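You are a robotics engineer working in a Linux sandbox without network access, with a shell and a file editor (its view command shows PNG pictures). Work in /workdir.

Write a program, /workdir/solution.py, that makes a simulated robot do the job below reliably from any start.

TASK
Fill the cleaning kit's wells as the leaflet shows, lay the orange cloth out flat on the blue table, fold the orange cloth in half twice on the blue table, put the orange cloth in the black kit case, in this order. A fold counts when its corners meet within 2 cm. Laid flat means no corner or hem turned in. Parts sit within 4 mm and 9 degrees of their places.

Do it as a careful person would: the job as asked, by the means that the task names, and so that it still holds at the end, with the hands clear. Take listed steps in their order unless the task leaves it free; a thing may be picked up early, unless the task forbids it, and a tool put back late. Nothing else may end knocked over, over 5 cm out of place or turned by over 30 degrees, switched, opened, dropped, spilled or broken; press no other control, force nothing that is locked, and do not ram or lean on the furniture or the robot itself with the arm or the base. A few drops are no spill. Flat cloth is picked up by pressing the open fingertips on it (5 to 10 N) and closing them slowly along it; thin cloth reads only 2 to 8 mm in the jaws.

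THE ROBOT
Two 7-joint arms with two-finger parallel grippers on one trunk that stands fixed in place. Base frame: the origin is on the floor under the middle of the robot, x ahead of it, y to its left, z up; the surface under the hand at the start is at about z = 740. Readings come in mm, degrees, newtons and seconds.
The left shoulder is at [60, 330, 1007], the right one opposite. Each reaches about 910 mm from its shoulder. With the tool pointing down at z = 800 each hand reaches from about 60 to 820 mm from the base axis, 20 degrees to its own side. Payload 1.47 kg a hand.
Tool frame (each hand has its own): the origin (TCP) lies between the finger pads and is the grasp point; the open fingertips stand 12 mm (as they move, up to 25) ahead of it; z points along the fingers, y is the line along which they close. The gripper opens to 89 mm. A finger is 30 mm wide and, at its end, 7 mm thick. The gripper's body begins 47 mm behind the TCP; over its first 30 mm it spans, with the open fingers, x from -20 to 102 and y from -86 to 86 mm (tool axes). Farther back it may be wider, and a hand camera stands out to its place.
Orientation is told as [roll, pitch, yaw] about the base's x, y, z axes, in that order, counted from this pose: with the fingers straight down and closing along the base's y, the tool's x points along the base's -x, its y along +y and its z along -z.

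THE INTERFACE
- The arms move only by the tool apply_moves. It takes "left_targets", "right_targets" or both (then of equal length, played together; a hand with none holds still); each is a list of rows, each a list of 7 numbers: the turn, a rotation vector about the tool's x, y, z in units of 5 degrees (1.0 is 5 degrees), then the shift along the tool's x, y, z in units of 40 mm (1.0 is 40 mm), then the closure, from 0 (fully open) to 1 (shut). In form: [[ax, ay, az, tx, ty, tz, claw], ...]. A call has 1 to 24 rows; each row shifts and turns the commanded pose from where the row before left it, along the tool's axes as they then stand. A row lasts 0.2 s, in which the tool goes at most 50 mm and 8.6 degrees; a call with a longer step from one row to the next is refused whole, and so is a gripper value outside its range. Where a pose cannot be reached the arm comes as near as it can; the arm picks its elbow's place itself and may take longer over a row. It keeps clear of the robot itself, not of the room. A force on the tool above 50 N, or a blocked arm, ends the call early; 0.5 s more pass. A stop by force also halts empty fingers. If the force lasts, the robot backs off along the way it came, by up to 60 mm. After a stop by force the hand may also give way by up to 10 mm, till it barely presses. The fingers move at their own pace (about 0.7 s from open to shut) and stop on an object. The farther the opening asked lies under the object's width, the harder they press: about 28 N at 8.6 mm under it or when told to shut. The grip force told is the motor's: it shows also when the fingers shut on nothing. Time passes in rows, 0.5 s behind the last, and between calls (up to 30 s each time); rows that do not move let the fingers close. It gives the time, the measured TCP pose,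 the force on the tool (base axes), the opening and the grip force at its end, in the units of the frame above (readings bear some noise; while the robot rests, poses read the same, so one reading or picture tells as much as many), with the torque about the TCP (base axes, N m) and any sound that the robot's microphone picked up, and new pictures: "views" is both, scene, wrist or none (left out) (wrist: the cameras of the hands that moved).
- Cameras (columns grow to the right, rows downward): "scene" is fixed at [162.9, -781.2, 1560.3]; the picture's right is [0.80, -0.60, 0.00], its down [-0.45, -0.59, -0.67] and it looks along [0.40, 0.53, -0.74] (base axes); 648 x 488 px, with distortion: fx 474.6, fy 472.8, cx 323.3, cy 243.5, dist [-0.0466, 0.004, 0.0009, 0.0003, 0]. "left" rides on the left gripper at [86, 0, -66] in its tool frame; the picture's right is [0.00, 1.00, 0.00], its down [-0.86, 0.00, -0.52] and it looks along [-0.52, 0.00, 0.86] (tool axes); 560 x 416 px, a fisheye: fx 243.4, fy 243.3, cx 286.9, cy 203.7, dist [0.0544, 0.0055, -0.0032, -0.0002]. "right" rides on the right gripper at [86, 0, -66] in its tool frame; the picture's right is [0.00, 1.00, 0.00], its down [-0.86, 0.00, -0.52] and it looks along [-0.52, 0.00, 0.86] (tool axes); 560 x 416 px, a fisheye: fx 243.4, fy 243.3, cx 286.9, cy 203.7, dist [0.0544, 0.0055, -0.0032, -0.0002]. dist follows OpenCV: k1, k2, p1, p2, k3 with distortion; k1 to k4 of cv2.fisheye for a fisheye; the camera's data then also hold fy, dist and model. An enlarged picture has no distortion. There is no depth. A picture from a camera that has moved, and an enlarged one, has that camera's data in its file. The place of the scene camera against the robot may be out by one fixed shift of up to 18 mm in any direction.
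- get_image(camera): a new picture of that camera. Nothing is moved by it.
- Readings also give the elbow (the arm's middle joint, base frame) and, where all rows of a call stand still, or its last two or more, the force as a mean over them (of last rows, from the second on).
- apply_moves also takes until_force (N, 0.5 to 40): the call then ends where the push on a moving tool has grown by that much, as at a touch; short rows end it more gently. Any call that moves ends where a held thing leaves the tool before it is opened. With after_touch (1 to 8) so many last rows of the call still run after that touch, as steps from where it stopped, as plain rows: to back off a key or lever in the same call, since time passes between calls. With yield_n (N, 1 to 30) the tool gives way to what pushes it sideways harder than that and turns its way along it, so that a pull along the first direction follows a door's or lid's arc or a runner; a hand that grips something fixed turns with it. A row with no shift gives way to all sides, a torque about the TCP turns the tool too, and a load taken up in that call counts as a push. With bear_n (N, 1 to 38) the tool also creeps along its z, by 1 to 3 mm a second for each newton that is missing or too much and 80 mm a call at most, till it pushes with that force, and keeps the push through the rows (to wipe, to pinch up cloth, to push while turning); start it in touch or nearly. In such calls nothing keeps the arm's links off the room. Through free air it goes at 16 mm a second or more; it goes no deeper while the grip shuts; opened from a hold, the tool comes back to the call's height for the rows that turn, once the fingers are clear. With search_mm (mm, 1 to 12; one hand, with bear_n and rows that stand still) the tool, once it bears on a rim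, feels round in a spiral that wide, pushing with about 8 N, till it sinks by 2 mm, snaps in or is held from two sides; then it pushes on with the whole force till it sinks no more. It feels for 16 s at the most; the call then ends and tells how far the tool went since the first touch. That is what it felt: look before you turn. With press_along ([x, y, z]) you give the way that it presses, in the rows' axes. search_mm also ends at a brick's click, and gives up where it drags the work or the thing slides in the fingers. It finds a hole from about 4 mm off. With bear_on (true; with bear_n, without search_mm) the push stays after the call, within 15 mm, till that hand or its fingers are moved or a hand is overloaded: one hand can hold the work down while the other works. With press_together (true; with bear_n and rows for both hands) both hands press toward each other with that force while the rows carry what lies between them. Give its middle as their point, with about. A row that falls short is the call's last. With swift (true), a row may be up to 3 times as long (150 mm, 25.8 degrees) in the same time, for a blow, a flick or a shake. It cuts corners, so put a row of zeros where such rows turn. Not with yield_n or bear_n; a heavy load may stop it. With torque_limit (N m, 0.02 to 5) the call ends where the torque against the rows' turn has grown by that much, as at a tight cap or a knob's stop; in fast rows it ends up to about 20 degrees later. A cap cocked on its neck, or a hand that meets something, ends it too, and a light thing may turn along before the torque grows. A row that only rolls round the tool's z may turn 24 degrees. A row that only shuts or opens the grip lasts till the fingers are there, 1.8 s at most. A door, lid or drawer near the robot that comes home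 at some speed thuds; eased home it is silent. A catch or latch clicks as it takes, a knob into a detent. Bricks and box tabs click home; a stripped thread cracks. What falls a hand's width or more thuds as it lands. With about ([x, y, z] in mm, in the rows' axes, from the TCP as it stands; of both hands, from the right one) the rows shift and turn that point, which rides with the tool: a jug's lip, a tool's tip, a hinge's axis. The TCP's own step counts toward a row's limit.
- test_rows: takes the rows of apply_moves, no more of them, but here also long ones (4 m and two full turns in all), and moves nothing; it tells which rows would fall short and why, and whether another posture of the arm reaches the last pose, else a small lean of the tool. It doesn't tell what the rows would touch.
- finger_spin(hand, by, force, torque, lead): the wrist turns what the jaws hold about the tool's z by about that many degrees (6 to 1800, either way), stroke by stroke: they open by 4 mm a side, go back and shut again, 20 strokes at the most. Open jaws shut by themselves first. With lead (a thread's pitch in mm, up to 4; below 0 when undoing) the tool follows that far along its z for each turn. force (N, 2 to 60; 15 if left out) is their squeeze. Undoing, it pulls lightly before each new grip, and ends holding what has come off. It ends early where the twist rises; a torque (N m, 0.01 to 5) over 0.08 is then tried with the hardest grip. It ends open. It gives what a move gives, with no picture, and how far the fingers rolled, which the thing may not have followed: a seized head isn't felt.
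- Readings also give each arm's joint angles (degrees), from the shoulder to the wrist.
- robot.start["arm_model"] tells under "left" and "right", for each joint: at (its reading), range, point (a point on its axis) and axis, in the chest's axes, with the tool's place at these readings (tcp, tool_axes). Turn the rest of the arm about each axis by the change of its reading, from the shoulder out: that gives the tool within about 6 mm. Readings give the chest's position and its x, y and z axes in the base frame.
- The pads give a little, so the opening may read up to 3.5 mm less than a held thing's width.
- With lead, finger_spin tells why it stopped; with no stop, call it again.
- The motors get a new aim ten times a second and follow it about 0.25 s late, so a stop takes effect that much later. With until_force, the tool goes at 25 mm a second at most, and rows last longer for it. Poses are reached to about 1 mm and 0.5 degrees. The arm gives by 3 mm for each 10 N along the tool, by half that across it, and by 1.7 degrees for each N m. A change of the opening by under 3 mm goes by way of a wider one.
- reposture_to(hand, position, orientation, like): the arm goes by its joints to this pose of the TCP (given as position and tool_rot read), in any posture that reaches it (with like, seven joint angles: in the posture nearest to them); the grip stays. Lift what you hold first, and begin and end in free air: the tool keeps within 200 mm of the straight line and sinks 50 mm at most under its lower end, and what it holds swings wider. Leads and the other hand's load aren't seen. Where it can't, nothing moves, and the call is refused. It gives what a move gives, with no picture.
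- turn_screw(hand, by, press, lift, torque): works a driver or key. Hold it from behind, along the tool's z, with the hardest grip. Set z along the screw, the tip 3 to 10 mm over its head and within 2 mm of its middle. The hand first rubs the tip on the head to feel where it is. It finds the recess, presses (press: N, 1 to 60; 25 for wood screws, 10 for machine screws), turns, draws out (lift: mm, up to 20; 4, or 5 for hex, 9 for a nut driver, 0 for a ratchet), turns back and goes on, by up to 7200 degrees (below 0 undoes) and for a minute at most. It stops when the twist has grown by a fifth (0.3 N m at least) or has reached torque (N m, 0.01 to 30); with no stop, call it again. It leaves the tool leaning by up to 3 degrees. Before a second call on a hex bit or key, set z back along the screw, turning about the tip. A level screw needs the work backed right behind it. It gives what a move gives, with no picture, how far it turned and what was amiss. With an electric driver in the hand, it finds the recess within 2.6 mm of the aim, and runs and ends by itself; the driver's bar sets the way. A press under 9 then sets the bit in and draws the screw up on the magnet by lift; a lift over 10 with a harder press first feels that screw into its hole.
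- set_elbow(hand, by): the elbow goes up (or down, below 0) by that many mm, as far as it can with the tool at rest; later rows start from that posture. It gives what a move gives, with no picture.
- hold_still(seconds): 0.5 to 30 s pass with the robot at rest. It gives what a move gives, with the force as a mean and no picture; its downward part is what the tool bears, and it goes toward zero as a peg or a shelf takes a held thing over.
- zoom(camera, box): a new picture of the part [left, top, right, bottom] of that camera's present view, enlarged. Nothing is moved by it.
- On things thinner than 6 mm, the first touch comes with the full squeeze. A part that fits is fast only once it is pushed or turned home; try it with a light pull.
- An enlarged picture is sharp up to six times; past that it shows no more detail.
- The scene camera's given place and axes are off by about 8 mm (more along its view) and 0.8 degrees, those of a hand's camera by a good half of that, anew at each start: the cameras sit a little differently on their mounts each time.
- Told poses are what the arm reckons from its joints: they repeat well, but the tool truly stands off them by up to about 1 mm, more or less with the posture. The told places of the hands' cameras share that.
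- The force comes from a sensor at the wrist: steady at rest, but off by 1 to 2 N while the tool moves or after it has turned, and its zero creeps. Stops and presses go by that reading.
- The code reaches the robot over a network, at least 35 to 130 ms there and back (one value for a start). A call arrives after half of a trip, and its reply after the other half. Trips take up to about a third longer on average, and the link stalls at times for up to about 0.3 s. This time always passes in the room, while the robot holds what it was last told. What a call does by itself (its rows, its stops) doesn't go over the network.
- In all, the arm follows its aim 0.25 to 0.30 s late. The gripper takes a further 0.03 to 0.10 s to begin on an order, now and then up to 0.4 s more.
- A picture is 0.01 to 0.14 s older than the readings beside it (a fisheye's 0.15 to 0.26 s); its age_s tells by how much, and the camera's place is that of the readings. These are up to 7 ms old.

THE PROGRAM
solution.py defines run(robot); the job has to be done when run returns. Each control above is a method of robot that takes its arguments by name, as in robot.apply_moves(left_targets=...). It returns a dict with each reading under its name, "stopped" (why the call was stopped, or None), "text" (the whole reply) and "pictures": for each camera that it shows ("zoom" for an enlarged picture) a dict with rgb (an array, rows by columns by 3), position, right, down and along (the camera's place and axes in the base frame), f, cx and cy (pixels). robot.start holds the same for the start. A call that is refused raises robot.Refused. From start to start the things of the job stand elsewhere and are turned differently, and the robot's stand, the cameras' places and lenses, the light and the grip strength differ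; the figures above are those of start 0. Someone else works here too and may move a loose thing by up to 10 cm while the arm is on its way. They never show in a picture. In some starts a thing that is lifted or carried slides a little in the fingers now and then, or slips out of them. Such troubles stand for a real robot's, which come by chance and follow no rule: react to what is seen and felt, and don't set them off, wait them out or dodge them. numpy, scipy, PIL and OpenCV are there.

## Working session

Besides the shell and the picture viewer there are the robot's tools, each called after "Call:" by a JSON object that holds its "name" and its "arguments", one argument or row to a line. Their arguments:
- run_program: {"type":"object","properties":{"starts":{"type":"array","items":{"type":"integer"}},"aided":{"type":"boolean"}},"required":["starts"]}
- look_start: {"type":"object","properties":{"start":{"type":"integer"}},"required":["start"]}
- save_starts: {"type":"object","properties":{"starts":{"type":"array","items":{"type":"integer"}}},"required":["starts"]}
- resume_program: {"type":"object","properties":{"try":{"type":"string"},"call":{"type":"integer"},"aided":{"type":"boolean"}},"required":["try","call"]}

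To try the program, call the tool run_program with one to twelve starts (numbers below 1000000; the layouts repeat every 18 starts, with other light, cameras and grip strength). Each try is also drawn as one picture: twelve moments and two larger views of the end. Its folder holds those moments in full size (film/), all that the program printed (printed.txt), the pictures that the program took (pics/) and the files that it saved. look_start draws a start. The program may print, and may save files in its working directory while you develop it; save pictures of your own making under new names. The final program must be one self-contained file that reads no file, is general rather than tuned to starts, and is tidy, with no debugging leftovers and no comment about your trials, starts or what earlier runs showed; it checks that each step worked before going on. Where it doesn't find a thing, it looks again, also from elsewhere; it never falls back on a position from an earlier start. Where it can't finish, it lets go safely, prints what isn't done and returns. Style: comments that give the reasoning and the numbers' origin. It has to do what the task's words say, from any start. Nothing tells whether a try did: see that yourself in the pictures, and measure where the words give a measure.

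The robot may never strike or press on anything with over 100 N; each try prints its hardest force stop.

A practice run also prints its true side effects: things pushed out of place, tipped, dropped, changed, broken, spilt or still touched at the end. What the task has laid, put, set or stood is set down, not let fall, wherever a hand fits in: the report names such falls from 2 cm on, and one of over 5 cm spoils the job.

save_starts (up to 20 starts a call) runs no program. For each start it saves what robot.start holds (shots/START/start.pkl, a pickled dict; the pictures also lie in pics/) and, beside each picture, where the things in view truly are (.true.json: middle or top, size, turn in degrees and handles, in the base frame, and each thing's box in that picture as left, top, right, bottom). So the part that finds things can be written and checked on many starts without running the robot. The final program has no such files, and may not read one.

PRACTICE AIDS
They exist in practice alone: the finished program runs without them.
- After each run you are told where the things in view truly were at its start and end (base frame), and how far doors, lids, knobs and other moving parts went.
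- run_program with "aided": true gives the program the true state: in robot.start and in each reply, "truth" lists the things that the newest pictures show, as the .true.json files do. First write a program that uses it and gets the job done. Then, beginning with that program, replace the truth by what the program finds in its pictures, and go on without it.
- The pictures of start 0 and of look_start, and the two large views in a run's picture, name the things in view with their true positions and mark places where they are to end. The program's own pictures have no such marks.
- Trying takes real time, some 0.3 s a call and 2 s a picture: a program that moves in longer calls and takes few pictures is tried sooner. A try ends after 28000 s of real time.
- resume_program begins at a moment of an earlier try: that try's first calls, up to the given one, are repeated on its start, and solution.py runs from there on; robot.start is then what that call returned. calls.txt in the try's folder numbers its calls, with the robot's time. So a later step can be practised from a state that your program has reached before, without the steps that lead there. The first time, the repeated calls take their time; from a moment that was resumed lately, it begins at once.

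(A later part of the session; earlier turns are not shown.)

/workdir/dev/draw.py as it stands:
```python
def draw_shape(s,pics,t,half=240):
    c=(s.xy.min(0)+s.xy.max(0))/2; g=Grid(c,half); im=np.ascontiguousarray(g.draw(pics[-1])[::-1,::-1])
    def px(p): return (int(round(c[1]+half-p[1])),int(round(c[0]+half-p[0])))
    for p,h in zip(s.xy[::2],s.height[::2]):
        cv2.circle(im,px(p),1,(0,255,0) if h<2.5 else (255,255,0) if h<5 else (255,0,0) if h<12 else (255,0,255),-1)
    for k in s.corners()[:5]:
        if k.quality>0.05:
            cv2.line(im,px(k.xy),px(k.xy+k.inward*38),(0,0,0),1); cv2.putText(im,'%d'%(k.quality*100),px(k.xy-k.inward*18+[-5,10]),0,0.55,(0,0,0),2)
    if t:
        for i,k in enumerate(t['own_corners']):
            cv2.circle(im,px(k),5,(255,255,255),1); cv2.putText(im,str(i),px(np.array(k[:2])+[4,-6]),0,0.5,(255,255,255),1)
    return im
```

```bash
cd /workdir && sed -n 1,330p src/p4_cloth.py
```

```text
# ------------------------------------------------------------------------ seeing the cloth

SIDE = 297.0  # of the square cloth, measured lying flat
FAR, LEFT, NEAR, RIGHT = range(4)  # its sides

# A place to pinch: a point of the edge, the way into the cloth, how much it looks like a
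# corner (0 to 1), and how far along the outline it lies.
Spot = namedtuple('Spot', 'xy inward quality along', defaults=[1.0, 0])


def bell(value, width):
    return np.exp(-0.5 * (value / width) ** 2)


def aligned(pics, grid):
    """Shift each camera so that the bare table coincides: postures leave errors of up to 3 mm."""
    matches = [(i, j, table_matches(pics[i], pics[j], grid)) for i, j in combinations(range(len(pics)), 2)]

    def moved(shifts):
        return [remounted(pic, shift) for pic, shift in zip(pics, shifts.reshape(-1, 6))]

    def misfit(shifts):
        now = moved(shifts)
        prior = shifts.reshape(-1, 6) / [3, 3, 3, 0.5, 0.5, 0.5]
        return np.concatenate([mismatch(now[i], now[j], pairs) for i, j, pairs in matches] + [prior.ravel()])

    return moved(robust_fit(misfit, np.zeros(6 * len(pics))))


def largest_patch(mask):
    contours, _ = cv2.findContours(mask.astype(np.uint8), cv2.RETR_EXTERNAL, cv2.CHAIN_APPROX_NONE)
    return max(contours, key=cv2.contourArea, default=None)


def evenly(loop):
    """A closed curve resampled to points 1 mm apart in plan."""
    loop = np.vstack([loop, loop[:1]])
    run_length = np.append(0, np.cumsum(norm(np.diff(loop[:, :2], axis=0))))
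    return np.column_stack([np.interp(np.arange(run_length[-1]), run_length, column) for column in loop.T])


class Shape:
    """The cloth's outline, anticlockwise, with each point's height over the table."""

    def __init__(self, pics, grid):
        depths = []  # for each picture, how deep each place on the table lies in the cloth's silhouette
        for pic in pics:
            contour = largest_patch(grid.share(pic, 'orange') > 0.5)
            mask = cv2.drawContours(np.zeros(grid.xy.shape[:2], np.uint8), [contour], 0, 1, -1)
            inner, outer = (cv2.distanceTransform(m, cv2.DIST_L2, 5) for m in (mask, 1 - mask))
            depths.append(cv2.GaussianBlur(inner - outer - mask + 0.5, (0, 0), 1))
        loop = evenly(gaussian_filter1d(grid.point(contour[:, 0, ::-1]), 1.2, axis=0, mode='wrap'))
        # A point's height is the one at which it lies on the other silhouettes' edges too.
        heights = np.arange(-3, 70, 0.5)
        pixels = project(pics[-1], at(loop, TABLE_Z))
        trials = np.array([on_plane(pics[-1], pixels, TABLE_Z + height) for height in heights])
        misses = sum(np.minimum(abs(grid.read(depth, on_plane(pic, project(pic, trials), TABLE_Z)[..., :2]) - 0.5), 8)
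                     for pic, depth in zip(pics[:-1], depths))
        best = (gaussian_filter1d(misses, 3, axis=1, mode='wrap') + 0.02 * heights[:, None]).argmin(0)
        height = gaussian_filter1d(heights[best], 1.5, mode='wrap')
        points = evenly(on_plane(pics[-1], pixels, TABLE_Z + height[:, None]))
        self.xy, self.height = points[:, :2], points[:, 2] - TABLE_Z
        self.polygon = self.xy.astype(np.float32)
        moments = cv2.moments(self.polygon)
        self.area = moments['m00']
        self.middle = np.array([moments['m10'], moments['m01']]) / self.area

    def depth(self, xy):
        return cv2.pointPolygonTest(self.polygon, (float(xy[0]), float(xy[1])), True)

    def edges(self, first, last):
        """For every point, the stretch from `first` to `last` mm further on: its start, its
        way, and how much it looks like a hem, which is straight and lies on the table."""
        steps = np.linspace(first, last, 13).astype(int)
        points = np.array([np.roll(self.xy, -step, 0) for step in steps])
        way = unit(points[-1] - points[0])
        stray = abs(cross(points - points[0], way)).max(0)
        height = np.median([np.roll(self.height, -step) for step in steps], 0)
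        return points[0], way, bell(stray, 5) * (0.25 + 0.75 * bell(np.maximum(height - 3, 0), 6))

    def corners(self):
        """Likely corners, best first. A creased tip is blunt, so hems that stop short count too."""
        found = []
        for short, trust in ((4, 1.0), (14, 0.85), (26, 0.7)):
            (a, way_a, hem_a), (b, way_b, hem_b) = (self.edges(s * short, s * (short + 36)) for s in (1, -1))
            sine = np.maximum(cross(way_a, way_b), 0.3)
            angle = np.degrees(np.arctan2(cross(way_a, way_b), np.sum(way_a * way_b, 1))) % 360
            back_a, back_b = cross(a - b, way_b) / sine, cross(a - b, way_a) / sine
            quality = trust * hem_a * hem_b * bell(angle - 90, 15) * bell(back_a - back_b, 15)
            found += map(Spot, a - way_a * back_a[:, None], unit(way_a + way_b), quality, range(len(a)))
        spots = []
        for spot in sorted((s for s in found if s.quality > 0.005), key=lambda s: -s.quality):
            if all(abs(wrap(spot.along - other.along, len(self.xy))) > 45 for other in spots):
                spots.append(spot)
        return spots

    def best_hem(self):
        """The two corners that look most like the ends of one hem, anticlockwise, or None."""
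        best, ends = 0.12, None
        for first, last in permutations(self.corners(), 2):
            length = (last.along - first.along) % len(self.xy)
            low = np.mean(np.roll(self.height, -first.along)[:length] < 5)  # a folded edge stands higher
            # Blunt tips and pleats shorten the outline between them, but nothing lengthens it.
            fit = bell(min(length - SIDE + 15, 0), 45) * bell(max(length - SIDE, 0), 15)
            score = np.sqrt(first.quality * last.quality) * fit * min(2 * low, 1)
            bulge = abs(cross(np.roll(self.xy, -first.along, 0)[:length] - first.xy, unit(last.xy - first.xy))).max()
            if score > best and norm(first.xy - last.xy) > 190 and bulge < 70:
                best, ends = score, (first, last)
        return ends

    def flanks(self):
        """Spots 45 inside the outline, for when no corner can be had; the more central the better."""
        inward = left_of(unit(np.roll(self.xy, -15, 0) - np.roll(self.xy, 15, 0)))
        points = self.xy + 45 * inward
        return [Spot(points[i], inward[i], 0.02 * bell(norm(points[i] - self.middle), 150), i)
                for i in range(0, len(points), 25)]

    def quad(self):
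        """Where the four best straight edges meet: far left, near left, near right, far right."""
        corners = cv2.boxPoints(cv2.minAreaRect(self.polygon)).astype(float)
        corners = np.array(sorted(corners, key=lambda c: heading(c - self.middle) % 360))
        for _ in range(2):
            lines = []
            for a, b in zip(corners, np.roll(corners, -1, 0)):
                probes = a + np.outer(np.linspace(0.14, 0.86, 30), b - a)
                nearest = self.polygon[norm(self.xy - probes[:, None]).argmin(1)]
                way, point = cv2.fitLine(nearest, cv2.DIST_HUBER, 0, 0.01, 0.01).reshape(2, 2)
                lines.append([*left_of(way), left_of(way) @ point])
            pairs = np.stack([np.roll(lines, 1, 0), lines], 1)
            corners = np.array([np.linalg.lstsq(pair[:, :2], pair[:, 2], rcond=None)[0] for pair in pairs], float)
        return corners

    def sides(self):
        """The lengths of the far, left, near and right sides."""
        corners = self.quad()
        return norm(corners - np.roll(corners, 1, 0))

    def lacks(self):
        """How far the cloth stops short of each corner of its quad."""
        return -np.array([self.depth(corner) for corner in self.quad()])

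    def is_flat(self):
        """The smallest tip that turns in lacks 15 mm, the narrowest hem 20."""
        return self.area > 0.96 * SIDE ** 2 and self.sides().min() > SIDE - 12 and self.lacks().max() < 14


def near_edge(pics, grid, guess):
    """The x at which the blue begins, or the guess if the pictures don't show it."""
    found = []
    for pic in pics:
        blue, seen = grid.share(pic, 'table'), grid.seen(pic) & (grid.share(pic, 'orange') < 0.5)
        rows = np.flatnonzero(abs(grid.xy[:, 0, 0] - guess) < 20)
        if len(rows) > 35:
            clear = seen[rows].all(0) & (blue[rows[:3]].max(0) < 0.1) & (blue[rows[-3:]].min(0) > 0.9)
            found += list(grid.xy[rows[-1], 0, 0] + 0.5 - blue[rows].sum(0)[clear])
    return float(np.median(found)) if len(found) > 60 else guess


def cloth_in(pic, grid):
    """The middle of the cloth as the picture shows it and whether all of it is in view, or None."""
    contour = largest_patch(grid.share(pic, 'orange') > 0.5)
    if contour is None or cv2.contourArea(contour) * grid.cell ** 2 < 2000:
        return None
    rows, cols = contour[:, 0, ::-1].T
    in_view = cv2.erode(grid.seen(pic).astype(np.uint8), disc(3), borderValue=0)
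    points = grid.xy[rows, cols]
    return (points.min(0) + points.max(0)) / 2, bool(in_view[rows, cols].all())


# ---------------------------------------------------------------------- handling the cloth

class Cloth:
    """Lays the cloth flat, folds it and stows it."""
    GAP = 55.0  # jaws before a pinch
    BITE = 38.0  # inner finger to hem; with less the cloth doesn't buckle up into the jaws
    OVERHANG = 20.0  # so much stands out level over the table's edge; any more of it droops

    def __init__(self, arms, eyes, table, case, seen):
        self.arms, self.eyes, self.table, self.case = arms, eyes, table, case
        self.clearance = table.clearance(case)
        # The work is done at the table's near edge, in a lane where the right hand has 100
        # beside the case and the left wrist stays 300 from its own shoulder.
        beside = case.point(outline(0, CASE_HALF)[0])[:, 1].max() + 100 + SIDE / 2
        lane = self.clearance[:, abs(table.grid.xy[0, :, 1] - beside) < SIDE]
        self.edge = np.median(table.grid.xy[(lane > 40).argmax(0), 0, 0]) - 40
        self.place = np.array([self.edge + 40 + SIDE / 2, max(beside, 375 - self.edge / 2)])
        self.where = self.place if seen is None else seen
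        self.edge = self.feel_edge(beside - SIDE / 2 + 20)
        self.curled = RIGHT  # the side whose tips the pinches have bent upward

    def feel_edge(self, y):
        """Touch the table's edge with the side of a finger, which is 30 wide."""
        arms, hand = self.arms, 'right'
        start = by_tips(hand, (self.edge - 30, y), -18, 180, (0, 45))
        self.lean_right(start)
        arms.travel({hand: start + [0, 0, 45, 0, 0, 0]}, gaps={hand: 6})
        arms.move({hand: start}, step=10, until_force=6)
        if not arms.feel({hand: start + [30, 0, 0, 0, 0, 0]}, step=1.25, until_force=3):
            raise Setback("the table's edge is not where it was seen")
        edge = arms.tips(hand)[0] + 15
        arms.move({hand: [start, start + [0, 0, 80, 0, 0, 0]]}, step=15)
        return edge

    def lean_right(self, q):
        """Bring the right hand near a pose at the edge. Rows alone may flip its wrist and drop the elbow."""
        with suppress(self.arms.robot.Refused):
            self.arms.reposture('right', q + [40, -130, TABLE_Z + 210 - q[2], 0, 0, 0], [45, -15, 5, 150, 90, 25, -35])

    def look(self, hand='left', half=270.0, height=450.0):
        """Find the cloth's outline, beginning where it was last."""
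        self.arms.park(OTHER[hand])
        elsewhere = [self.place + (0, y) for y in (0, 280, -250)]
        for _ in range(6):
            pics = self.eyes.views(hand, self.where, half, height)
            grid = Grid(self.where, half + 60)
            found = [cloth_in(pic, grid) for pic in pics]
            if all(f and f[1] for f in found):
                pics = aligned(pics, grid)
                error = near_edge(pics, grid, self.edge) - self.edge  # up to 6, and a fold would double it
                shape = Shape([dict(pic, position=pic['position'] - (error, 0, 0)) for pic in pics], grid)
                self.where = shape.middle
                return shape
            if any(found):
                self.where = np.mean([f[0] for f in found if f], 0)
            elif elsewhere:
                self.where = elsewhere.pop(0)
            half, height = 330.0, 450.0
        raise Setback('the orange cloth is not to be seen')

    # ---- pinching and letting go

    def pinch(self, grips):
        """Pinch at the spots; grips maps each hand to its spot and yaw.

        A tip that stands up is caught by closing the jaws just over the table, which spares it
        a pleat. Elsewhere the inner finger pins the cloth and stays where it is, for it would
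        drag all of it along; the outer one starts on the table and pushes the hem into a ridge.
        """
        arms = self.arms

        def jaws(inner, gap, height):
            return {hand: by_tips(hand, spot.xy + spot.inward * (inner - gap / 2), height, yaw, gap=gap)
                    for hand, (spot, yaw) in grips.items()}

        arms.travel(jaws(30, 40, 32), gaps=dict.fromkeys(grips, 40))
        arms.move(jaws(30, 40, 4), step=10)
        arms.feel(jaws(20, 0, 3.5), step=1.5, gaps=dict.fromkeys(grips, 0))
        arms.grip(dict.fromkeys(grips, 0))
        grips = {hand: grip for hand, grip in grips.items() if not self.holds(hand)}
        if grips:
            arms.move(jaws(20, 0, 14))
            arms.move(jaws(self.BITE, self.GAP, 12), step=3, gaps=dict.fromkeys(grips, self.GAP))
            force = arms.bear(grips, 5)
            arms.feel({hand: arms.shifted(hand, spot.inward * self.GAP / 2) for hand, (spot, _) in grips.items()},
                      step=2.3, gaps=dict.fromkeys(grips, 0), bear_n=force + 2)
            arms.grip(dict.fromkeys(grips, 0))
            self.check_hold(grips)

    def pluck(self, hand, xy, yaw):
        """Draw up a ridge between both fingers, which takes the top layer alone."""
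        force = self.press({hand: by_tips(hand, xy, 12, yaw, gap=self.GAP)}, self.GAP, 7)
        self.arms.grip({hand: 0}, rows=12, bear_n=force)
        self.arms.grip({hand: 0})
        self.check_hold([hand])

    def holds(self, hand):
        return self.arms.opening[hand] < 1 and self.arms.gap(hand) > 0.7  # one layer reads 1.5 or more

    def check_hold(self, hands):
        if not all(map(self.holds, hands)):
            raise Setback('the cloth is not in the fingers')

    def carry(self, paths, **options):
        self.arms.move(paths, **options)
        self.check_hold(paths)

    def release(self, ways, gap=46.0, stroke=32.0):
        """Let go of edges that were laid down going the given ways.

        The leading finger opens alone, so the edge falls forward. The pinch has creased it;
        the trailing finger strokes it outward and presses it down.
        """
        arms, gaps = self.arms, dict.fromkeys(ways, gap)
        arms.feel({hand: arms.shifted(hand, way * gap / 2) for hand, way in ways.items()}, step=4, gaps=gaps)
        arms.grip(gaps)
        if stroke:
            arms.move({hand: arms.shifted(hand, way * stroke, -2) for hand, way in ways.items()}, step=6)
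            arms.grip(gaps, rows=6, bear_n=6)
        arms.move({hand: arms.shifted(hand, z=60) for hand in ways}, step=20)

    def drop(self):
        """After a setback, lower what is still held onto the table, let go and back out."""
        arms = self.arms
        hands = list(filter(self.holds, HANDS))
        for hand in HANDS:
            if hand not in hands:
                self.back_out(hand)
        if hands:
            held = np.mean([arms.tcp(hand) for hand in hands], 0)
            self.where = held[:2]
            if held[2] > TABLE_Z + 100 and (held[0] < self.edge + 60 or self.case.distance(held[:2]) < 120):
                self.where = self.place  # it hangs up to 420 long, beside the table or over the case
                arms.feel({hand: arms.shifted(hand, self.place - held[:2], TABLE_Z + 420 - held[2]) for hand in hands})
            arms.feel({hand: arms.shifted(hand, z=min(TABLE_Z + 65 - arms.tcp(hand)[2], 0)) for hand in hands},
                      step=25, until_force=8)
            arms.grip(dict.fromkeys(hands, self.GAP))
            for hand in hands:
                self.back_out(hand)

    def back_out(self, hand):
        """Open the hand, draw it back along its fingers and park it."""
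        arms = self.arms
        arms.grip({hand: max(arms.opening[hand], self.GAP)})
        if arms.tcp(hand)[2] < TABLE_Z + 100:
            arms.feel({hand: arms.pose(hand) - [*70 * arms.axes(hand)[:, 2], 0, 0, 0]}, step=15)
        arms.park(hand)

    def grip_at(self, hand, spot, wanted):
        """The spot and yaw nearest to the wanted yaw that the wrist allows, and how safe they are."""
        middle = mid_yaw(hand, spot.xy)
        yaw = np.clip(wanted, middle - 160, middle + 160)
        spot = spot._replace(inward=turned(spot.inward, yaw - wanted))
        centre = spot.xy + spot.inward * (self.BITE - self.GAP / 2)
        fingers = centre + turned([(x, y) for x in (-15, 15) for y in (-35, 35)], yaw)
        free = self.table.grid.read(self.clearance, fingers).min() > 2 and self.case.distance(fingers).min() > 15
        lean = by_tips(hand, centre, 0, yaw)[4:]  # a lean along the jaws' way lifts one finger off
        return (spot, yaw), free * bell(yaw - wanted, 25) * bell(norm(lean), 12) * bell(lean @ spot.inward, 4)
```

```bash
cd /workdir && sed -n 331,800p src/p4_cloth.py; cat src/p5_run.py; cat dev/e6.py; cat build.sh; cat dev/queue
```

```text
    # ---- laying flat

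    def lay_flat(self, folded=False):
        """Look, make the move that suits what is seen, and so on till the cloth lies flat."""
        done = ['fold' if folded else '']
        for _ in range(16):
            shape = self.look()
            lacks, share = shape.lacks(), shape.area / SIDE ** 2
            spread = share > 0.85 and abs(shape.sides()[NEAR] - SIDE) < 15 and lacks[1:3].max() < 25
            # A heap shows only false hems, and so does a cloth that two hands have twice failed to open.
            hem = share > 0.35 and done.count('two') < 2 and done.count('pinch') < 4 and shape.best_hem()
            grips, swing, safety = self.hem_grips(hem) if hem else (None, 0, 0)
            try:
                if self.case.distance(shape.middle) < 60:
                    done.append('fetch')
                    self.fetch(shape)
                elif shape.xy[:, 0].min() < self.edge + 5 and done[-1] != 'back':
                    done.append('back')
                    self.draw_back(shape)
                elif spread and done[-1] != 'smooth' and ((lacks > 8) & (lacks < 35)).any():
                    done.append('smooth')
                    self.smooth(shape)
                elif shape.is_flat():
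                    return shape
                elif spread:
                    done.append('edge')
                    self.lay_by_edge(shape)
                elif done in (['fold'], ['fold', 'back']):
                    done.append('ridge')
                    self.lay_by_one(shape, True)
                elif hem and safety < 0.25 and done.count('turn') < 2:
                    done.append('turn')
                    self.push(shape.middle, self.place + (40, -40), -swing)
                elif safety > 0.1:
                    done.append('pinch')
                    self.lay_by_two(grips)
                    done.append('two')
                else:
                    closed = done[-1] == 'one' and share > 0.35
                    done = ['ridge' if closed else 'one']
                    self.lay_by_one(shape, closed)
            except Setback as setback:
                print(f'laying the cloth flat: {setback}')
                self.drop()
        raise Setback('the cloth does not lie flat')

    def fetch(self, shape):
        """Bring the cloth back from the case, where only the right hand reaches."""
        def from_walls(xy):
            in_tray = TRAY_HALF - abs(turned(xy - self.case.point(TRAY_MIDDLE), -self.case.yaw)).max()
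            return max(in_tray, self.case.distance(xy))

        self.pluck('right', max((spot.xy for spot in shape.flanks()), key=from_walls), 180)
        self.carry({'right': self.arms.shifted('right', z=390)}, step=25)
        self.drop()

    def draw_back(self, shape):
        """Draw the cloth from the table's edge by its far part."""
        xy = shape.middle + (0.55 * (shape.xy[:, 0].max() - shape.middle[0]), 0)
        self.push(xy, xy + (self.edge + 55 - shape.xy[:, 0].min(), 0), 0)
        self.where = self.where + shape.middle - xy

    def smooth(self, shape):
        """Stroke out the tips that stand up or lie turned over.

        The inner finger pins the cloth; a lean of 4 lets the outer one skim it as the jaws open.
        """
        arms, hand = self.arms, 'left'
        for corner, lack in zip(shape.quad(), shape.lacks()):
            if 8 < lack < 35:
                outward, gap = unit(corner - shape.middle), max(2 * lack + 15, 52)
                middle = mid_yaw(hand, corner)
                yaw = middle + wrap(heading(outward) + 90 - middle, 180)
                start, end = (by_tips(hand, corner - outward * (gap - g / 2), 12 + g * 0.035, yaw, 4 * outward, g)
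                              for g in (6, gap))
                force = self.press({hand: start}, 6, 6)
                arms.feel({hand: arms.pose(hand) + end - start}, step=2, gaps={hand: gap}, bear_n=force)
                arms.grip({hand: gap})
                arms.move({hand: arms.shifted(hand, z=50)}, step=20)

    def press(self, poses, gap, force):
        """Bear on the cloth from poses that are 12 over it. Gives the force to keep asking for."""
        arms = self.arms
        arms.travel({hand: q + [0, 0, 28, 0, 0, 0] for hand, q in poses.items()}, gaps=dict.fromkeys(poses, gap))
        arms.move(poses, step=10)
        return arms.bear(poses, force)

    def hem_grips(self, ends):
        """Grips for a hem's two ends, the hem's angle to the table's edge, and how safe they are."""
        swing, grips, safety = wrap(heading(ends[0].xy - ends[1].xy) - 90), {}, 1.0
        for hand, spot in zip(HANDS, ends):
            twist = wrap(heading(spot.inward) - swing)
            grips[hand], safe = self.grip_at(hand, spot, ABREAST[hand] + swing + twist)
            safety *= safe
        return grips, swing, safety * (abs(swing) < 60)  # beyond that, one arm is in the other's way

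    def lay_by_one(self, shape, by_ridge):
        """Hang the cloth from one corner and trail it toward the near right, turning it over.

        It opens to a kite, with one hem lying straight along the near side. A kite whose sides
        have closed stays closed when hung from either end, so that is hung from its flank.
        """
        arms, hand, yaw = self.arms, 'left', 160.0
        way = direction(yaw + 90)
        options = [self.grip_at(hand, spot, yaw + wrap(heading(spot.inward) - heading(way)))
                   for spot in shape.flanks() + ([] if by_ridge else shape.corners())]
        (spot, grip_yaw), safety = max(options, key=lambda option: option[0][0].quality * option[1])
        if safety < 0.01:
            raise Setback('no part of the cloth can be pinched')
        if shape.depth(spot.xy) > 12:
            self.pluck(hand, spot.xy, grip_yaw)
        else:
            self.pinch({hand: (spot, grip_yaw)})
        end = self.place + (10, -110)

        def before(distance, height):
            return by_tips(hand, end - way * distance, height, yaw)

        self.carry({hand: [arms.shifted(hand, z=150), before(440, 420)]}, step=35)
        self.carry({hand: [before(120, 65), before(0, 10)]}, step=30)
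        self.where = end - way * 160
        self.release({hand: way})

    def abreast(self, width, *stops):
        """Paths for two hands that hold the cloth between them.

        A stop gives the fingertips' distance from the near side of the place and their height,
        then how far the fingers lean toward each other and how far the jaws turn inward.
        """
        return {hand: [by_tips(hand, self.place + (x - SIDE / 2, side * width / 2), z,
                               ABREAST[hand] - side * twist, (0, -side * lean)) for x, z, lean, twist in stops]
                for hand, side in SIDEWAYS.items()}

    def width(self):
        return norm(self.arms.tips('left') - self.arms.tips('right'))

    def lay_by_two(self, grips):
        """Hang the cloth from two corners, pull the hem taut and trail it toward the robot.

        The fingers point along the cloth's diagonals, or its side hems would curl.
        """
        arms = self.arms
        self.pinch(grips)
        self.carry({hand: arms.shifted(hand, z=140) for hand in HANDS}, step=30)
        self.carry(self.abreast(self.width() - 10, (170, 320, 35, 0)), step=30)
        arms.feel(self.abreast(310, (170, 320, 35, 0)), step=5, until_force=2.5)
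        self.check_hold(HANDS)
        taut = self.width() - 6
        # The lower hem lands at a flat angle, from as far out as there is room, or its tips would tuck under.
        far_side = self.place + np.column_stack([np.ones(9), np.linspace(-1, 1, 9)]) * SIDE / 2
        far = SIDE + min(self.table.grid.read(self.clearance, far_side).min() - 5, 90)
        self.carry(self.abreast(taut, (far, 300, 35, 0)), step=30)
        self.carry(self.abreast(taut, (far - 85, 255, 35, 0), (180, 130, 30, 15), (105, 50, 12, 35), (28, 10, 0, 45)), step=25)
        self.where, self.curled = self.place, RIGHT
        self.release({hand: unit([-1, side]) for hand, side in SIDEWAYS.items()})

    def lay_by_edge(self, shape):
        """Hang the cloth from its near side and draw it over the table's edge.

        That wipes out pleats and loose hems. It also turns the cloth over, so that a tip which
        was creased under lies on top, where it can be stroked out.
        """
        _, starts = self.take_at_edge(shape, NEAR)
        stops = ((45, 70, 45, 50), (130, 140, 90, 55), (150, 320, 90, 55), (-8, 320, 90, 55), (-8, 215, 90, 55),
                 (190, 90, 120, 55), (290, 40, 160, 50), (340, 14, 175, 45))
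        self.carry({hand: [by_tips(hand, starts[hand] + (x, -2 * side), z, 180 + side * roll, (0, -side * lean))
                           for x, z, roll, lean in stops] for hand, side in SIDEWAYS.items()}, step=22)
        self.where = np.mean(list(starts.values()), 0) + (200, 0)
        self.curled = LEFT if self.curled == RIGHT else RIGHT
        self.withdraw(HANDS)

    # ---- working at the table's edge

    def slide(self, poses, gap, pivot, goal, angle):
        """Bear on the cloth from these poses, move it from pivot to goal and turn it; all of it follows."""
        arms, ends = self.arms, {}
        force = self.press(poses, gap, 5)
        for hand in poses:
            q = arms.pose(hand)
            ends[hand] = pose(at(goal + turned(q[:2] - pivot, angle), q[2]), q[3] + angle, q[4:])
        arms.feel(ends, step=12, turn=4, bear_n=force)
        arms.move({hand: arms.shifted(hand, z=60) for hand in poses}, step=20)
        self.where = goal

    def push(self, xy, goal, angle):
        """Slide the cloth with the open fingers of one hand. It takes up 3 mm before it follows."""
        self.arms.park('right')
        q = by_tips('left', xy, 12, mid_yaw('left', xy) - angle / 2, gap=MAX_GAP)
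        self.slide({'left': q}, MAX_GAP, xy, goal + 3 * unit(goal - xy), angle)

    def pull(self, corners, goal, angle):
        """Slide the cloth by its near corners, as a single layer buckles ahead of a finger."""
        middle = corners.mean(0)
        poses = {hand: by_tips(hand, corner + 0.31 * (middle - corner), 12, 180, (0, -12 * SIDEWAYS[hand]))
                 for hand, corner in zip(HANDS, corners[1:3])}
        self.slide(poses, 6, middle, goal, angle)

    def take_at_edge(self, shape, side, hands=HANDS, depth=26.0):
        """Slide the cloth till that side juts out over the near edge, and take its ends so deep.

        Gives the corners as they then lie, and the fingertips' places.
        """
        corners, layers = np.roll(shape.quad(), NEAR - side, 0), round(SIDE ** 2 / shape.area)
        lengths = norm(corners[[1, 2]] - corners[[0, 3]])
        for slack in (4, 5, 6, 7, 8, 8):
            near_left = np.array([self.edge - self.OVERHANG, self.place[1] + SIDE / 2])
            if abs(corners[1, 1] - near_left[1]) < 30:
                near_left[1] = corners[1, 1]
            if max(norm(corners[1] - near_left), abs(corners[2, 0] - near_left[0])) > slack:
                angle = wrap(90 - heading(corners[1] - corners[2]))
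                goal = near_left + turned(corners.mean(0) - corners[1], angle)
                if layers == 1:
                    self.pull(corners, goal, angle)
                else:
                    self.push(corners.mean(0), goal, angle)
            elif self.take({hand: np.array([self.edge - 17, corner[1] - SIDEWAYS[hand] * depth])
                            for hand, corner in zip(HANDS, corners[1:3]) if hand in hands}, layers):
                return corners, {hand: self.arms.tips(hand)[:2] for hand in hands}
            now = self.look(half=220, height=380)
            if now.area < 0.9 * shape.area:
                break
            # What droops is foreshortened, so the near corners are measured off from the far ones.
            corners = now.quad()
            ways = corners[[1, 2]] - corners[[0, 3]]
            corners[1:3] = corners[[0, 3]] + unit(ways) * np.maximum(lengths, norm(ways))[:, None]
        raise Setback("the cloth could not be taken at the table's edge")

    def take(self, grips, layers):
        """Close the jaws on both faces of the overhang; grips give each hand's fingertips their place.

        Tells whether the cloth lies flat between the jaws; if not, they let go again.
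        """
        arms, gap = self.arms, 56.0
        if 'left' not in grips:
            arms.park('left')
        ways = {hand: np.array([0, -SIDEWAYS[hand]]) for hand in grips}

        def lower_finger(*stops):
            """Paths that bring the lower fingertip so far back, away from the table and up."""
            rise = gap / 2 * np.sqrt(0.5)
            return {hand: [by_tips(hand, grips[hand] + way * (rise - back) - (away, 0), z + rise, 180, 45 * way, gap)
                           for back, away, z in stops] for hand, way in ways.items()}

        ready = {hand: path[0] for hand, path in lower_finger((45, 8, 50)).items()}
        self.lean_right(ready['right'])
        arms.travel(ready, gaps=dict.fromkeys(grips, gap))
        free = {hand: arms.force(hand) for hand in grips}
        # Once the finger touches, it only moves up and outward, or it would roll the corner under.
        arms.move(lower_finger((45, 8, -34), (-6, 0, -34), (0, 5, -16), (0, 0, -9)), step=10)
        arms.move({hand: by_tips(hand, grips[hand], 2, 180, 45 * way) for hand, way in ways.items()},
                  step=1.5, gaps=dict.fromkeys(grips, 0))
        arms.grip(dict.fromkeys(grips, 0))
        for _ in range(3):  # closing pulls the cloth taut between two hands, whose arms give 0.7 mm a newton
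            pull = min((arms.force(hand) - free[hand])[:2] @ way for hand, way in ways.items())
            if pull > 1.5 and len(grips) == 2:
                arms.move({hand: arms.shifted(hand, 0.6 * pull * way) for hand, way in ways.items()})
        flat = all(0.7 < arms.gap(hand) < 2.5 + 1.5 * layers for hand in grips)
        if not flat:
            arms.move(lower_finger((0, 0, -9)), step=3, gaps=dict.fromkeys(grips, gap))
            arms.move(lower_finger((20, 4, 0), (45, 8, 5), (45, 8, 60)), step=10)
        return flat

    def withdraw(self, hands, by=30.0):
        """Raise the upper finger alone, then draw the lower one out from under the cloth.

        A folded edge springs open to some 15 mm and would stay caught in narrower jaws.
        """
        arms, gap = self.arms, 40.0
        backs = {hand: -unit(arms.pose(hand)[4:]) for hand in hands}
        rise = (gap - 6) / 2 * np.sqrt(0.5)
        arms.feel({hand: arms.shifted(hand, -rise * back, rise) for hand, back in backs.items()},
                  step=2.5, gaps=dict.fromkeys(hands, gap))
        arms.move({hand: [arms.shifted(hand, by * back, 6), arms.shifted(hand, (by + 10) * back, 80)]
                   for hand, back in backs.items()}, step=10)

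    def fold(self, shape, side):
        """Turn one side over onto the opposite one, corner onto corner."""
        corners, starts = self.take_at_edge(shape, side)
        shear, paths = (corners[0] - corners[1] + corners[3] - corners[2])[1] / 2, {}
        for hand, far in zip(HANDS, corners[[0, 3]]):
            start, side = starts[hand], SIDEWAYS[hand]
            end = np.array([2 * far[0] - SIDE - start[0] - 8, start[1] + shear - side])
            paths[hand] = [by_tips(hand, start + (end - start) * (1 - np.cos(np.pi * share)) / 2 - (0, side * 2 * np.sin(np.pi * share)),
                                   2 + 95 * np.sin(np.pi * share) + 12 * share, 180 + side * 175 * share,
                                   (0, -side * (45 + 15 * np.sin(np.pi * share))))
                           for share in np.linspace(0, 1, 13)[1:]]
        self.carry(paths, step=18)
        self.where = np.average(corners, 0, [3, 1, 1, 3])
        self.withdraw(HANDS)
        folded = self.look(half=210, height=330)
        # A half that lands short or long adds half of that to the depth, one that lands aside all of it to the width.
        excess = folded.sides() - [norm(corners[0] - corners[3]), SIDE / 2] * 2
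        if (abs(excess) > [16, 11] * 2).any() or folded.lacks().max() > 25:
            raise Setback('the corners do not meet')
        return folded

    def stow(self, shape):
        """Hang the packet from its four open corners, which keeps them together, and trail it into the tray.

        It is turned round on the way, so that the hand leans away from the wells.
        """
        hand = 'right'
        xy = self.take_at_edge(shape, FAR if self.curled == LEFT else RIGHT, [hand], 30)[1][hand]
        self.carry({hand: [by_tips(hand, xy + shift, z, yaw, (0, 45))
                           for shift, z, yaw in ((25, 60, 150), (75, 140, 105), (110, 240, 90))]}, step=15)
        tray, skew = self.case.point(TRAY_MIDDLE), wrap(self.case.yaw, 90)

        def over_tray(*stops):
            """Each stop: the fingertips' place from the tray's middle, their height, the yaw and the lean's heading."""
            return {hand: [by_tips(hand, tray + turned((x, y), skew), z, yaw + skew, 45 * direction(lean + skew))
                           for x, y, z, yaw, lean in stops]}

        # It hangs 200 long, so its closed corner touches down in the tray's near right corner at 195.
        self.carry(over_tray((40, 150, 250, 160, 160), (0, 20, 250, 240, 240), (-70, -70, 240, 315, 315)), step=25)
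        self.carry(over_tray((-70, -70, 195, 315, 315), (-15, -20, 135, 325, 305), (35, 22, 70, 345, 285),
                             (62, 44, 18, 358, 272)), step=10)
        self.where = tray
        self.withdraw([hand], 26)
        packet = self.look(hand, half=150, height=330)
        if abs(turned(packet.xy - tray, -self.case.yaw)).max() > TRAY_HALF + 4 or packet.sides().max() > SIDE / 2 + 22:
            raise Setback('the cloth does not lie folded in the tray')


# --------------------------------------------------------------------------------- the job

def do_job(arms, to_do):
    """Works through the list and strikes off what is done."""
    eyes = Eyes(arms)
    pics = eyes.calibrate()
    table = Table(pics['left'] + pics['right'])
    kit = Kit(arms, eyes, table)
    kit.fill()
    del to_do[0]
    sightings = [found[0] for found in (cloth_in(pic, table.grid) for pic in pics['left']) if found]
    cloth = Cloth(arms, eyes, table, kit.case, np.mean(sightings, 0) if sightings else None)
    cloth_steps = to_do[:]
    for attempt in range(3):  # a fold that fails its check is shaken out and made anew
        to_do[:] = cloth_steps
        shape = cloth.lay_flat(folded=attempt > 0)
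        del to_do[0]
        try:
            shape = cloth.fold(cloth.fold(shape, NEAR), cloth.curled)
            del to_do[0]
            kit.fill()  # finds the case again and checks the wells
            cloth.case = kit.case
            cloth.stow(shape)
            del to_do[0]
            return
        except Setback as setback:
            print(f'{to_do[0]}: {setback}')
            cloth.drop()


def run(robot):
    to_do = ["filling the kit's wells", 'laying the cloth flat', 'folding the cloth', 'putting the cloth in the case']
    arms = Arms(robot)
    try:
        do_job(arms, to_do)
    except (Setback, robot.Refused) as reason:
        print(f'giving up: {reason}')
    for hand in HANDS:
        with suppress(Setback, robot.Refused):
            arms.set_down(hand)
            arms.park(hand)
    print('not done: ' + '; '.join(to_do) if to_do else 'all done')

def run(robot):
    import glob
    arms=Arms(robot); eyes=Eyes(arms)
    name=open('/workdir/dev/queue').read().split()[0]
    eyes.mount,eyes.gain=_pickle.load(open(glob.glob(f'/workdir/runs/{name}/my/*cal.pkl')[0],'rb'))
    kit=Kit(arms,eyes,Table([])); kit.fill()
#!/bin/bash
cd /workdir; cat src/p[1-5]_*.py > dev/sol.py
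if [ "$1" = final ]; then cp dev/sol.py solution.py; else cat dev/sol.py $1 dev/shim.py > solution.py; fi
python3 -m py_compile solution.py; python3 -m pyflakes dev/sol.py 2>/dev/null; wc -l dev/sol.py
039_start2
```

```bash
cd /workdir && cat dev/shim.py dev/watch.py; cat dev/S dev/T; sed -n 28,40p runs/039_start2/calls.txt | cut -c1-200; dev/T 039/2 26 40
```

```text
# ---- development shim (not part of the final file)
import os as _os, pickle as _pickle, sys as _sys, time as _time, traceback as _tb, builtins as _bi
_LOG=None; _N=[0]; _TRUTH={}; _CALL=[0]
def _log(*a):
    global _LOG
    _LOG=_LOG or open('log.txt','a'); _bi.print(*a,file=_LOG,flush=True)
def print(*a): _log('PRINT',*a)
def _f(v,n=0): return np.round(np.asarray(v,float),n).tolist() if n else [int(round(x)) for x in np.ravel(v)]
def _keep(name,obj):
    _os.makedirs('my',exist_ok=True); _pickle.dump(obj,open(f'my/{_CALL[0]:03d}_{name}.pkl','wb'))
def _snap(name,rgb):
    _os.makedirs('my',exist_ok=True); cv2.imwrite(f'my/{_CALL[0]:03d}_{name}.jpg',np.ascontiguousarray(rgb[...,::-1]))
class _Spy:
    def __init__(s,r): s._r=r; s.start=r.start; s.Refused=r.Refused
    def __getattr__(s,name):
        fn=getattr(s._r,name)
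        def call(**k):
            who='>'.join([f.name for f in _tb.extract_stack()[:-1] if f.filename.endswith('solution.py') and f.name not in('run','play','feel','move','call','wrapped','<module>','<lambda>','<listcomp>')][-3:])
            try: r=fn(**k)
            except Exception as e: _log('REFUSED',who,name,e); raise
            _CALL[0]+=1
            t=''
            for x in r.get('truth',[]):
                if 'centre' not in x: continue
                v=(_f(x['own_corners']),x.get('lies_open')) if 'own_corners' in x else (_f(x['centre']),x.get('yaw'),x.get('tilt'))
                old=_TRUTH.get(x['name']); _TRUTH[x['name']]=dict(x,v=v,call=_CALL[0])
                if old and old['v']!=v: t+=f" |{x['name'][:6]} {v}"
            if 'left_position' in r:
                hs=[h for h in HANDS if h+'_targets' in k or k.get('hand')==h]
                o={a:b for a,b in k.items() if a in('until_force','bear_n','search_mm')}
                ex=[l.replace('the force on the tool changed by as much as was asked','touch').split('; the comm')[0][:260] for l in r['text'].split('\n') if l and not l.startswith(('left_','right_','left joints','right joints','chest','clock','truth'))]
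                _log(_CALL[0],r['clock'],who,o or '',*[f"{h[0]}{_f(r[h+'_position'])}{_f(r[h+'_tool_rot'])} g{r[h+'_finger_gap']} F{_f(r[h+'_ft_force'])}"+(str(r[h+'_torque']) if 'insert' in who else '')+f" J{_f(r[h+'_joint angles']+[r[h+'_elbow'][2]])}" for h in hs],ex or '',t)
            elif t: _log(_CALL[0],who,t)
            return r
        return call
def _watch(owner,name,after):
    fn=owner[name] if isinstance(owner,dict) else getattr(owner,name)
    def wrapped(*a,**k):
        r=fn(*a,**k)
        try: after(r,*a,**k)
        except Exception: _log('WATCH',_tb.format_exc())
        return r
    if isinstance(owner,dict): owner[name]=wrapped
    else: setattr(owner,name,wrapped)
_run=run
def run(robot):
    exec(open('/workdir/dev/watch.py').read(),globals())
    try: _run(_Spy(robot))
    except Exception: _log("CRASH",_tb.format_exc()[-700:].replace("\n"," ¦ "))
    _log('END')
def _w(r,s):
    _log('SURVEY case',_f(s.case.xy,1),round(s.case.yaw,1),{p.name[:4]:_f(m) for p,m in s.marks.items()},[int(s.seated(p)) for p in PARTS])
_watch(Kit,'survey',_w)
def _w(r,s,part,xy):
    if not r: return
    t=_TRUTH.get(part.name); _log('TOP',part.name,_f(r[0],1),round(r[1],1),t and (_f(r[0]-t['centre'][:2],1),round(wrap(r[1]-t['yaw'],180),1)))
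_watch(Kit,'top',_w); _watch(Kit,'flank',_w)
def _w(r,s): _log('CAL',{h:(_f(s.mount[h],2),_f(s.gain[h],2)) for h in HANDS}); _keep('cal',(s.mount,s.gain))
_watch(Eyes,'calibrate',_w)
_sys.path.insert(0,'/workdir/dev')
exec(open('/workdir/dev/draw.py').read(),globals())
def _w(r,s,pics,grid):
    t=_TRUTH.get('orange cloth'); _keep('shape',(pics,grid.xy[len(grid.xy)//2,len(grid.xy)//2].copy(),len(grid.xy)//2,t))
    _snap('shape',draw_shape(s,pics,t))
    K=np.array(t['own_corners'])[:,:2] if t else np.zeros((4,2)); q=s.quad()
    _log('SHAPE area %.3f'%(s.area/SIDE**2),t and t['lies_open'],'corners',[(_f(c.xy),round(c.quality,2).item(),int(norm(K-c.xy).argmin()),int(norm(K-c.xy).min())) for c in s.corners()[:5]],'sides',_f(norm(q-np.roll(q,1,0))),'lack',_f([-s.depth(c) for c in q]),'K',t and _f(t['own_corners']))
_watch(Shape,'__init__',_w)
def _w(r,s,*a): _log('PLACE',s.place,s.edge); _keep('ctx',(s.eyes.mount,s.eyes.gain,s.table.free,tuple(s.case)))
_watch(Cloth,'__init__',_w)

_watch(globals(),'near_edge',lambda r,p,g,e:_log('EDGE %.1f'%r))
def _pre(name):
    fn=getattr(Cloth,name)
    def wrapped(*a,**k): _log('STEP',name if name!='fold' else 'fold_once' if a[1].area>6e4 else 'fold_again',_CALL[0]); return fn(*a,**k)
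    setattr(Cloth,name,wrapped)
for _n in ('lay_by_one','lay_by_two','smooth','lay_by_edge','fold','slide','stow','fetch','draw_back'):
    if hasattr(Cloth,_n): _pre(_n)
_watch(Cloth,'take',lambda r,*a:r or _log('NOTE retake'))
#!/usr/bin/env python3
# summary of a batch: steps and true corner state after each
import sys,glob,re,numpy as np,itertools as it
for d in sorted(glob.glob(f'/workdir/runs/{sys.argv[1]}*'),key=lambda d:(d.split('/')[-1][:3],int(d.split('start')[-1]))):
    out=[]; step='heap'; clock=0; skip=fresh=0
    for l in open(d+'/log.txt'):
        w=l.split()
        if not w: continue
        if w[0].isdigit() and re.match(r'[\d.]+$',w[1]): clock=w[1]
        if w[:2]==['STEP','slide'] and fresh: skip=1
        elif w[0]=='SHAPE' and skip: skip=0
        elif w[0]=='STEP': fresh=1; step=w[1].replace('lay_by_','').replace('fold_','')+'@'+w[2]
        elif w[0] in('PRINT','REFUSED','VARIANT','NOTE'): out.append('<'+l.strip()[len(w[0])+1:][:110].replace('laying the cloth flat: ','').replace('the cloth is not in the fingers','miss')+'>')
        elif w[0] in('CRASH','WATCH'): out.append('!!'+(l.split('Setback:')[-1].strip() if 'Setback:' in l else l.strip()[-300:]))
        elif w[0]=='SHAPE':
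            m=re.search(r'sides (.*) lack (.*) K (.*)',l); sides,lack,K=[eval(x) for x in m.groups()]
            j=lambda v:','.join('%d'%round(x) for x in v)
            t=f'{step}:'; fresh=0
            K=np.reshape(K,(4,3)).astype(float) if K else None
            if step[:4] in('once','agai','stow','tidy'):
                t+=f' s{j(sides)}'
                if K is not None:
                    D=np.linalg.norm(K[:,None]-K,axis=2)
                    if step[:4]=='once':
                        p=min((((0,1),(3,2)),((0,3),(1,2))),key=lambda p:D[p[0]]+D[p[1]]); t+=''.join(f' {a}-{b}({j(K[a]-K[b])})' for a,b in p)
                    else:
                        b=K[:,2].argmin(); t+=''.join(f' {i}({j(K[i]-K[b])})' for i in np.argsort(K[:,2],kind='stable')[1:])+f' MAX {D.max():.0f}'
            elif step!='heap':
                t+=f' {float(w[2]):.2f}'
                if float(w[2])>.88: t+=f' l{j(lack)}'+(f' z{j(K[:,2]-740)}' if K is not None else '')
            if step!='heap': out.append(t)
    print(d.split('/')[-1].replace('_start','/'),f'{float(clock):.0f}s',' | '.join(out))
#!/bin/bash
# T run first last [width]: log lines of calls first..last, compact
awk -v a=$2 -v b=$3 '$1~/^[0-9]+$/{n=$1} n>=a&&n<=b' /workdir/runs/${1/\//_start}/log.txt | grep -v "views\|shot\|^EDGE\|^STEP\|^CRASH" | sed -E "${KEEP:-s/\|(solv|swab|reel|black)[^|]*//g};"' s/, /,/g; '"${J:-s/ J\[[^]]*\]//g}"'; s/corners.*sides//; s/\{.bear_n[^}]*\}/BEAR/; s/\|orange//; s/ +/ /g; s/^([0-9]+) [0-9.]+ ([a-z_]+>)*([a-z_]+)/\1 \3/; s/out of reach,approached as far as the arm can: row [0-9]+//g; s/ F\[-?[01],-?[01],-?[01]\]//g' | cut -c1-${4:-260}
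28 37.1 s apply_moves
29 37.1 s zoom
30 40.3 s apply_moves
31 41.5 s apply_moves
32 43.2 s apply_moves
33 47.5 s apply_moves
34 49.9 s apply_moves
35 49.9 s zoom
36 52.0 s apply_moves
37 52.0 s zoom
38 54.0 s apply_moves
39 54.0 s zoom
40 57.9 s apply_moves
26 travel r[590,-23,898][0,0,-180] g88.9 
TOP solvent bottle [677.2,-23.8] -160.4 ([-2.8,0.2],8.6)
28 travel r[678,-24,865][0,0,-150] g51.5 
30 pick {'until_force': 6} r[677,-24,801][0,0,-150] g51.5 
31 grip r[677,-24,801][0,0,-150] g33.9 
32 pick r[677,-23,920][0,3,-150] g33.9 
33 insert r[462,-294,918][0,0,-180] g0.0[-0.02,0.01,0.01] ['heard: thud','stopped in row 16 (right hand): the held thing left the tool'] 
PRINT solvent bottle: stopped in row 16 (right hand): the held thing left the tool; the commanded pose is now the measured one
SURVEY case [488.2,-191.1] 269.6 {'solv': [542,-166,767],'swab': [706,-330,777],'reel': [627,-68,787]} [0,0,0]
40 travel r[456,-165,903][0,0,-180] g88.9 
PRINT solvent bottle: it is no longer where it was seen
```

Call:
{"name": "resume_program", "arguments": {
  "try": "039_start2",
  "call": 33,
  "aided": true
}}

```text
start 2: the program ran to its end; ended at 224 s after 94 calls; force stops 0; side effects: none; picture: runs/040_start2/film.png
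truly, at the start (base frame, mm): solvent bottle middle [680.0, -24.0, 784.0], turned 11.0 degrees; swab tube middle [710.0, -333.0, 781.0], turned -45.0 degrees; reel cleaner middle [627.0, -67.0, 776.0], turned 90.0 degrees; orange cloth middle [570.0, 229.0, 762.0], its own corners [[528.0, 309.0, 748.0], [550.0, 232.0, 742.0], [522.0, 230.0, 758.0], [668.0, 296.0, 741.0]], 24% lying open; blue table top [680.0, 100.0, 740.0], turned -90.0 degrees; black kit case top [490.0, -154.0, 744.0], turned -90.0 degrees; black kit case middle [490.0, -190.0, 755.0], turned -90.0 degrees; leaflet middle [875.0, -181.0, 873.0], turned -91.0 degrees
truly, at the end (base frame, mm): solvent bottle middle [549.0, -297.0, 787.0], turned -124.0 degrees; swab tube middle [487.0, -295.0, 785.0], turned 15.0 degrees; reel cleaner middle [425.0, -297.0, 780.0], turned 90.0 degrees; orange cloth middle [570.0, 229.0, 762.0], its own corners [[528.0, 309.0, 748.0], [550.0, 232.0, 742.0], [522.0, 230.0, 758.0], [668.0, 296.0, 741.0]], 24% lying open; blue table top [680.0, 100.0, 740.0], turned -90.0 degrees; black kit case top [486.0, -158.0, 744.0], turned -90.0 degrees; black kit case middle [486.0, -194.0, 755.0], turned -90.0 degrees
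```

```bash
cd /workdir && KEEP='s/x/x/' dev/T 040/2 0 62 300; cat runs/040_start2/printed.txt
```

```text
1 __init__ 
SURVEY case [488.2,-191.0] 269.6 {'solv': [543,-166,766],'swab': [706,-330,779],'reel': [628,-67,787]} [0,0,0]
10 travel r[457,-166,903][0,0,-180] g88.9 
TOP solvent bottle [520.4,-209.5] 63.7 ([-7.6,-10.5],89.7)
13 travel r[548,-152,899][0,0,-116] g88.9 
15 travel r[492,-266,899][0,0,64] g88.9 
16 travel r[492,-266,899][0,0,64] g88.9 
18 travel r[526,-200,876][4,-13,-131] g53.8 
19 travel r[528,-194,834][0,-15,-116] g49.5 
20 stand_up {'until_force': 6} r[529,-193,775][0,-15,-116] g49.5 
21 grip r[529,-193,775][0,-15,-116] g33.5 |solven ([526,-199,761],-26.0,90)
22 stand_up r[488,-154,935][0,0,120] g33.5 |solven ([487,-153,920],-142.0,75)
23 stand_up r[477,-134,814][-1,75,119] g33.5 |solven ([484,-146,808],-124.0,0)
24 stand_up {'until_force': 3} r[477,-135,802][-1,75,119] g33.5 ['stopped in row 7 (right hand): touch'] |solven ([484,-147,796],-124.0,0)
25 grip r[476,-134,802][0,75,120] g55.8 |solven ([483,-146,787],-123.0,0)
26 stand_up r[476,-134,921][0,75,120] g55.8 
27 stand_up r[490,-154,965][0,0,120] g55.8 
PRINT solvent bottle: it had fallen over
SURVEY case [488.9,-191.1] 269.6 {'solv': [481,-146,827],'swab': [708,-331,776],'reel': [629,-67,784]} [0,0,0]
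34 travel r[395,-146,902][0,0,-180] g88.9 
TOP solvent bottle [480.0,-145.7] 67.7 ([-3.0,0.3],10.7)
36 travel r[480,-147,870][0,0,-180] g51.5 
38 pick {'until_force': 6} r[479,-146,805][0,0,180] g51.1 
39 grip r[479,-146,805][0,0,180] g33.1 |solven ([483,-146,788],-123.0,0)
40 pick r[479,-145,918][0,0,180] g33.1 |solven ([483,-146,901],-123.0,0)
41 insert r[464,-294,919][0,0,180] g33.1[-0.02,-0.01,0.0] |solven ([468,-294,902],-123.0,0)
43 insert r[552,-293,860][0,0,-180] g33.1[0.02,0.0,0.0] |solven ([555,-293,842],-123.0,0)
44 insert {'until_force': 4} r[550,-293,828][0,0,-180] g33.1[-0.01,0.02,0.0] ['stopped in row 13 (right hand): touch'] |solven ([554,-293,811],-123.0,0)
45 grip BEAR r[549,-292,824][0,0,-180] g33.1[-0.04,-0.04,0.01] |solven ([553,-293,806],-123.0,0)
46 grip r[549,-292,824][0,0,-180] g47.6[-0.03,-0.06,0.01] |solven ([553,-293,787],-125.0,0)
47 let_go r[549,-293,894][0,0,180] g47.6[0.0,-0.01,0.0] 
SURVEY case [488.5,-190.8] 269.7 {'solv': [550,-293,829],'swab': [706,-330,778],'reel': [628,-67,786]} [1,0,0]
54 travel r[620,-331,899][0,0,-180] g88.5 
TOP swab tube [706.9,-331.3] 147.3 ([-3.1,1.7],12.3)
56 travel r[707,-331,860][0,0,120] g41.3 
58 pick {'until_force': 6} r[707,-331,803][0,0,120] g41.3 
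59 grip r[707,-331,803][0,0,120] g22.2 |swab t ([709,-334,781],-45.0,0)
60 pick r[707,-331,920][0,0,120] g22.2 |swab t ([708,-333,899],-45.0,0)
61 insert r[404,-292,920][0,0,180] g22.2[0.03,0.06,0.0] |swab t ([406,-292,898],14.0,0)
```

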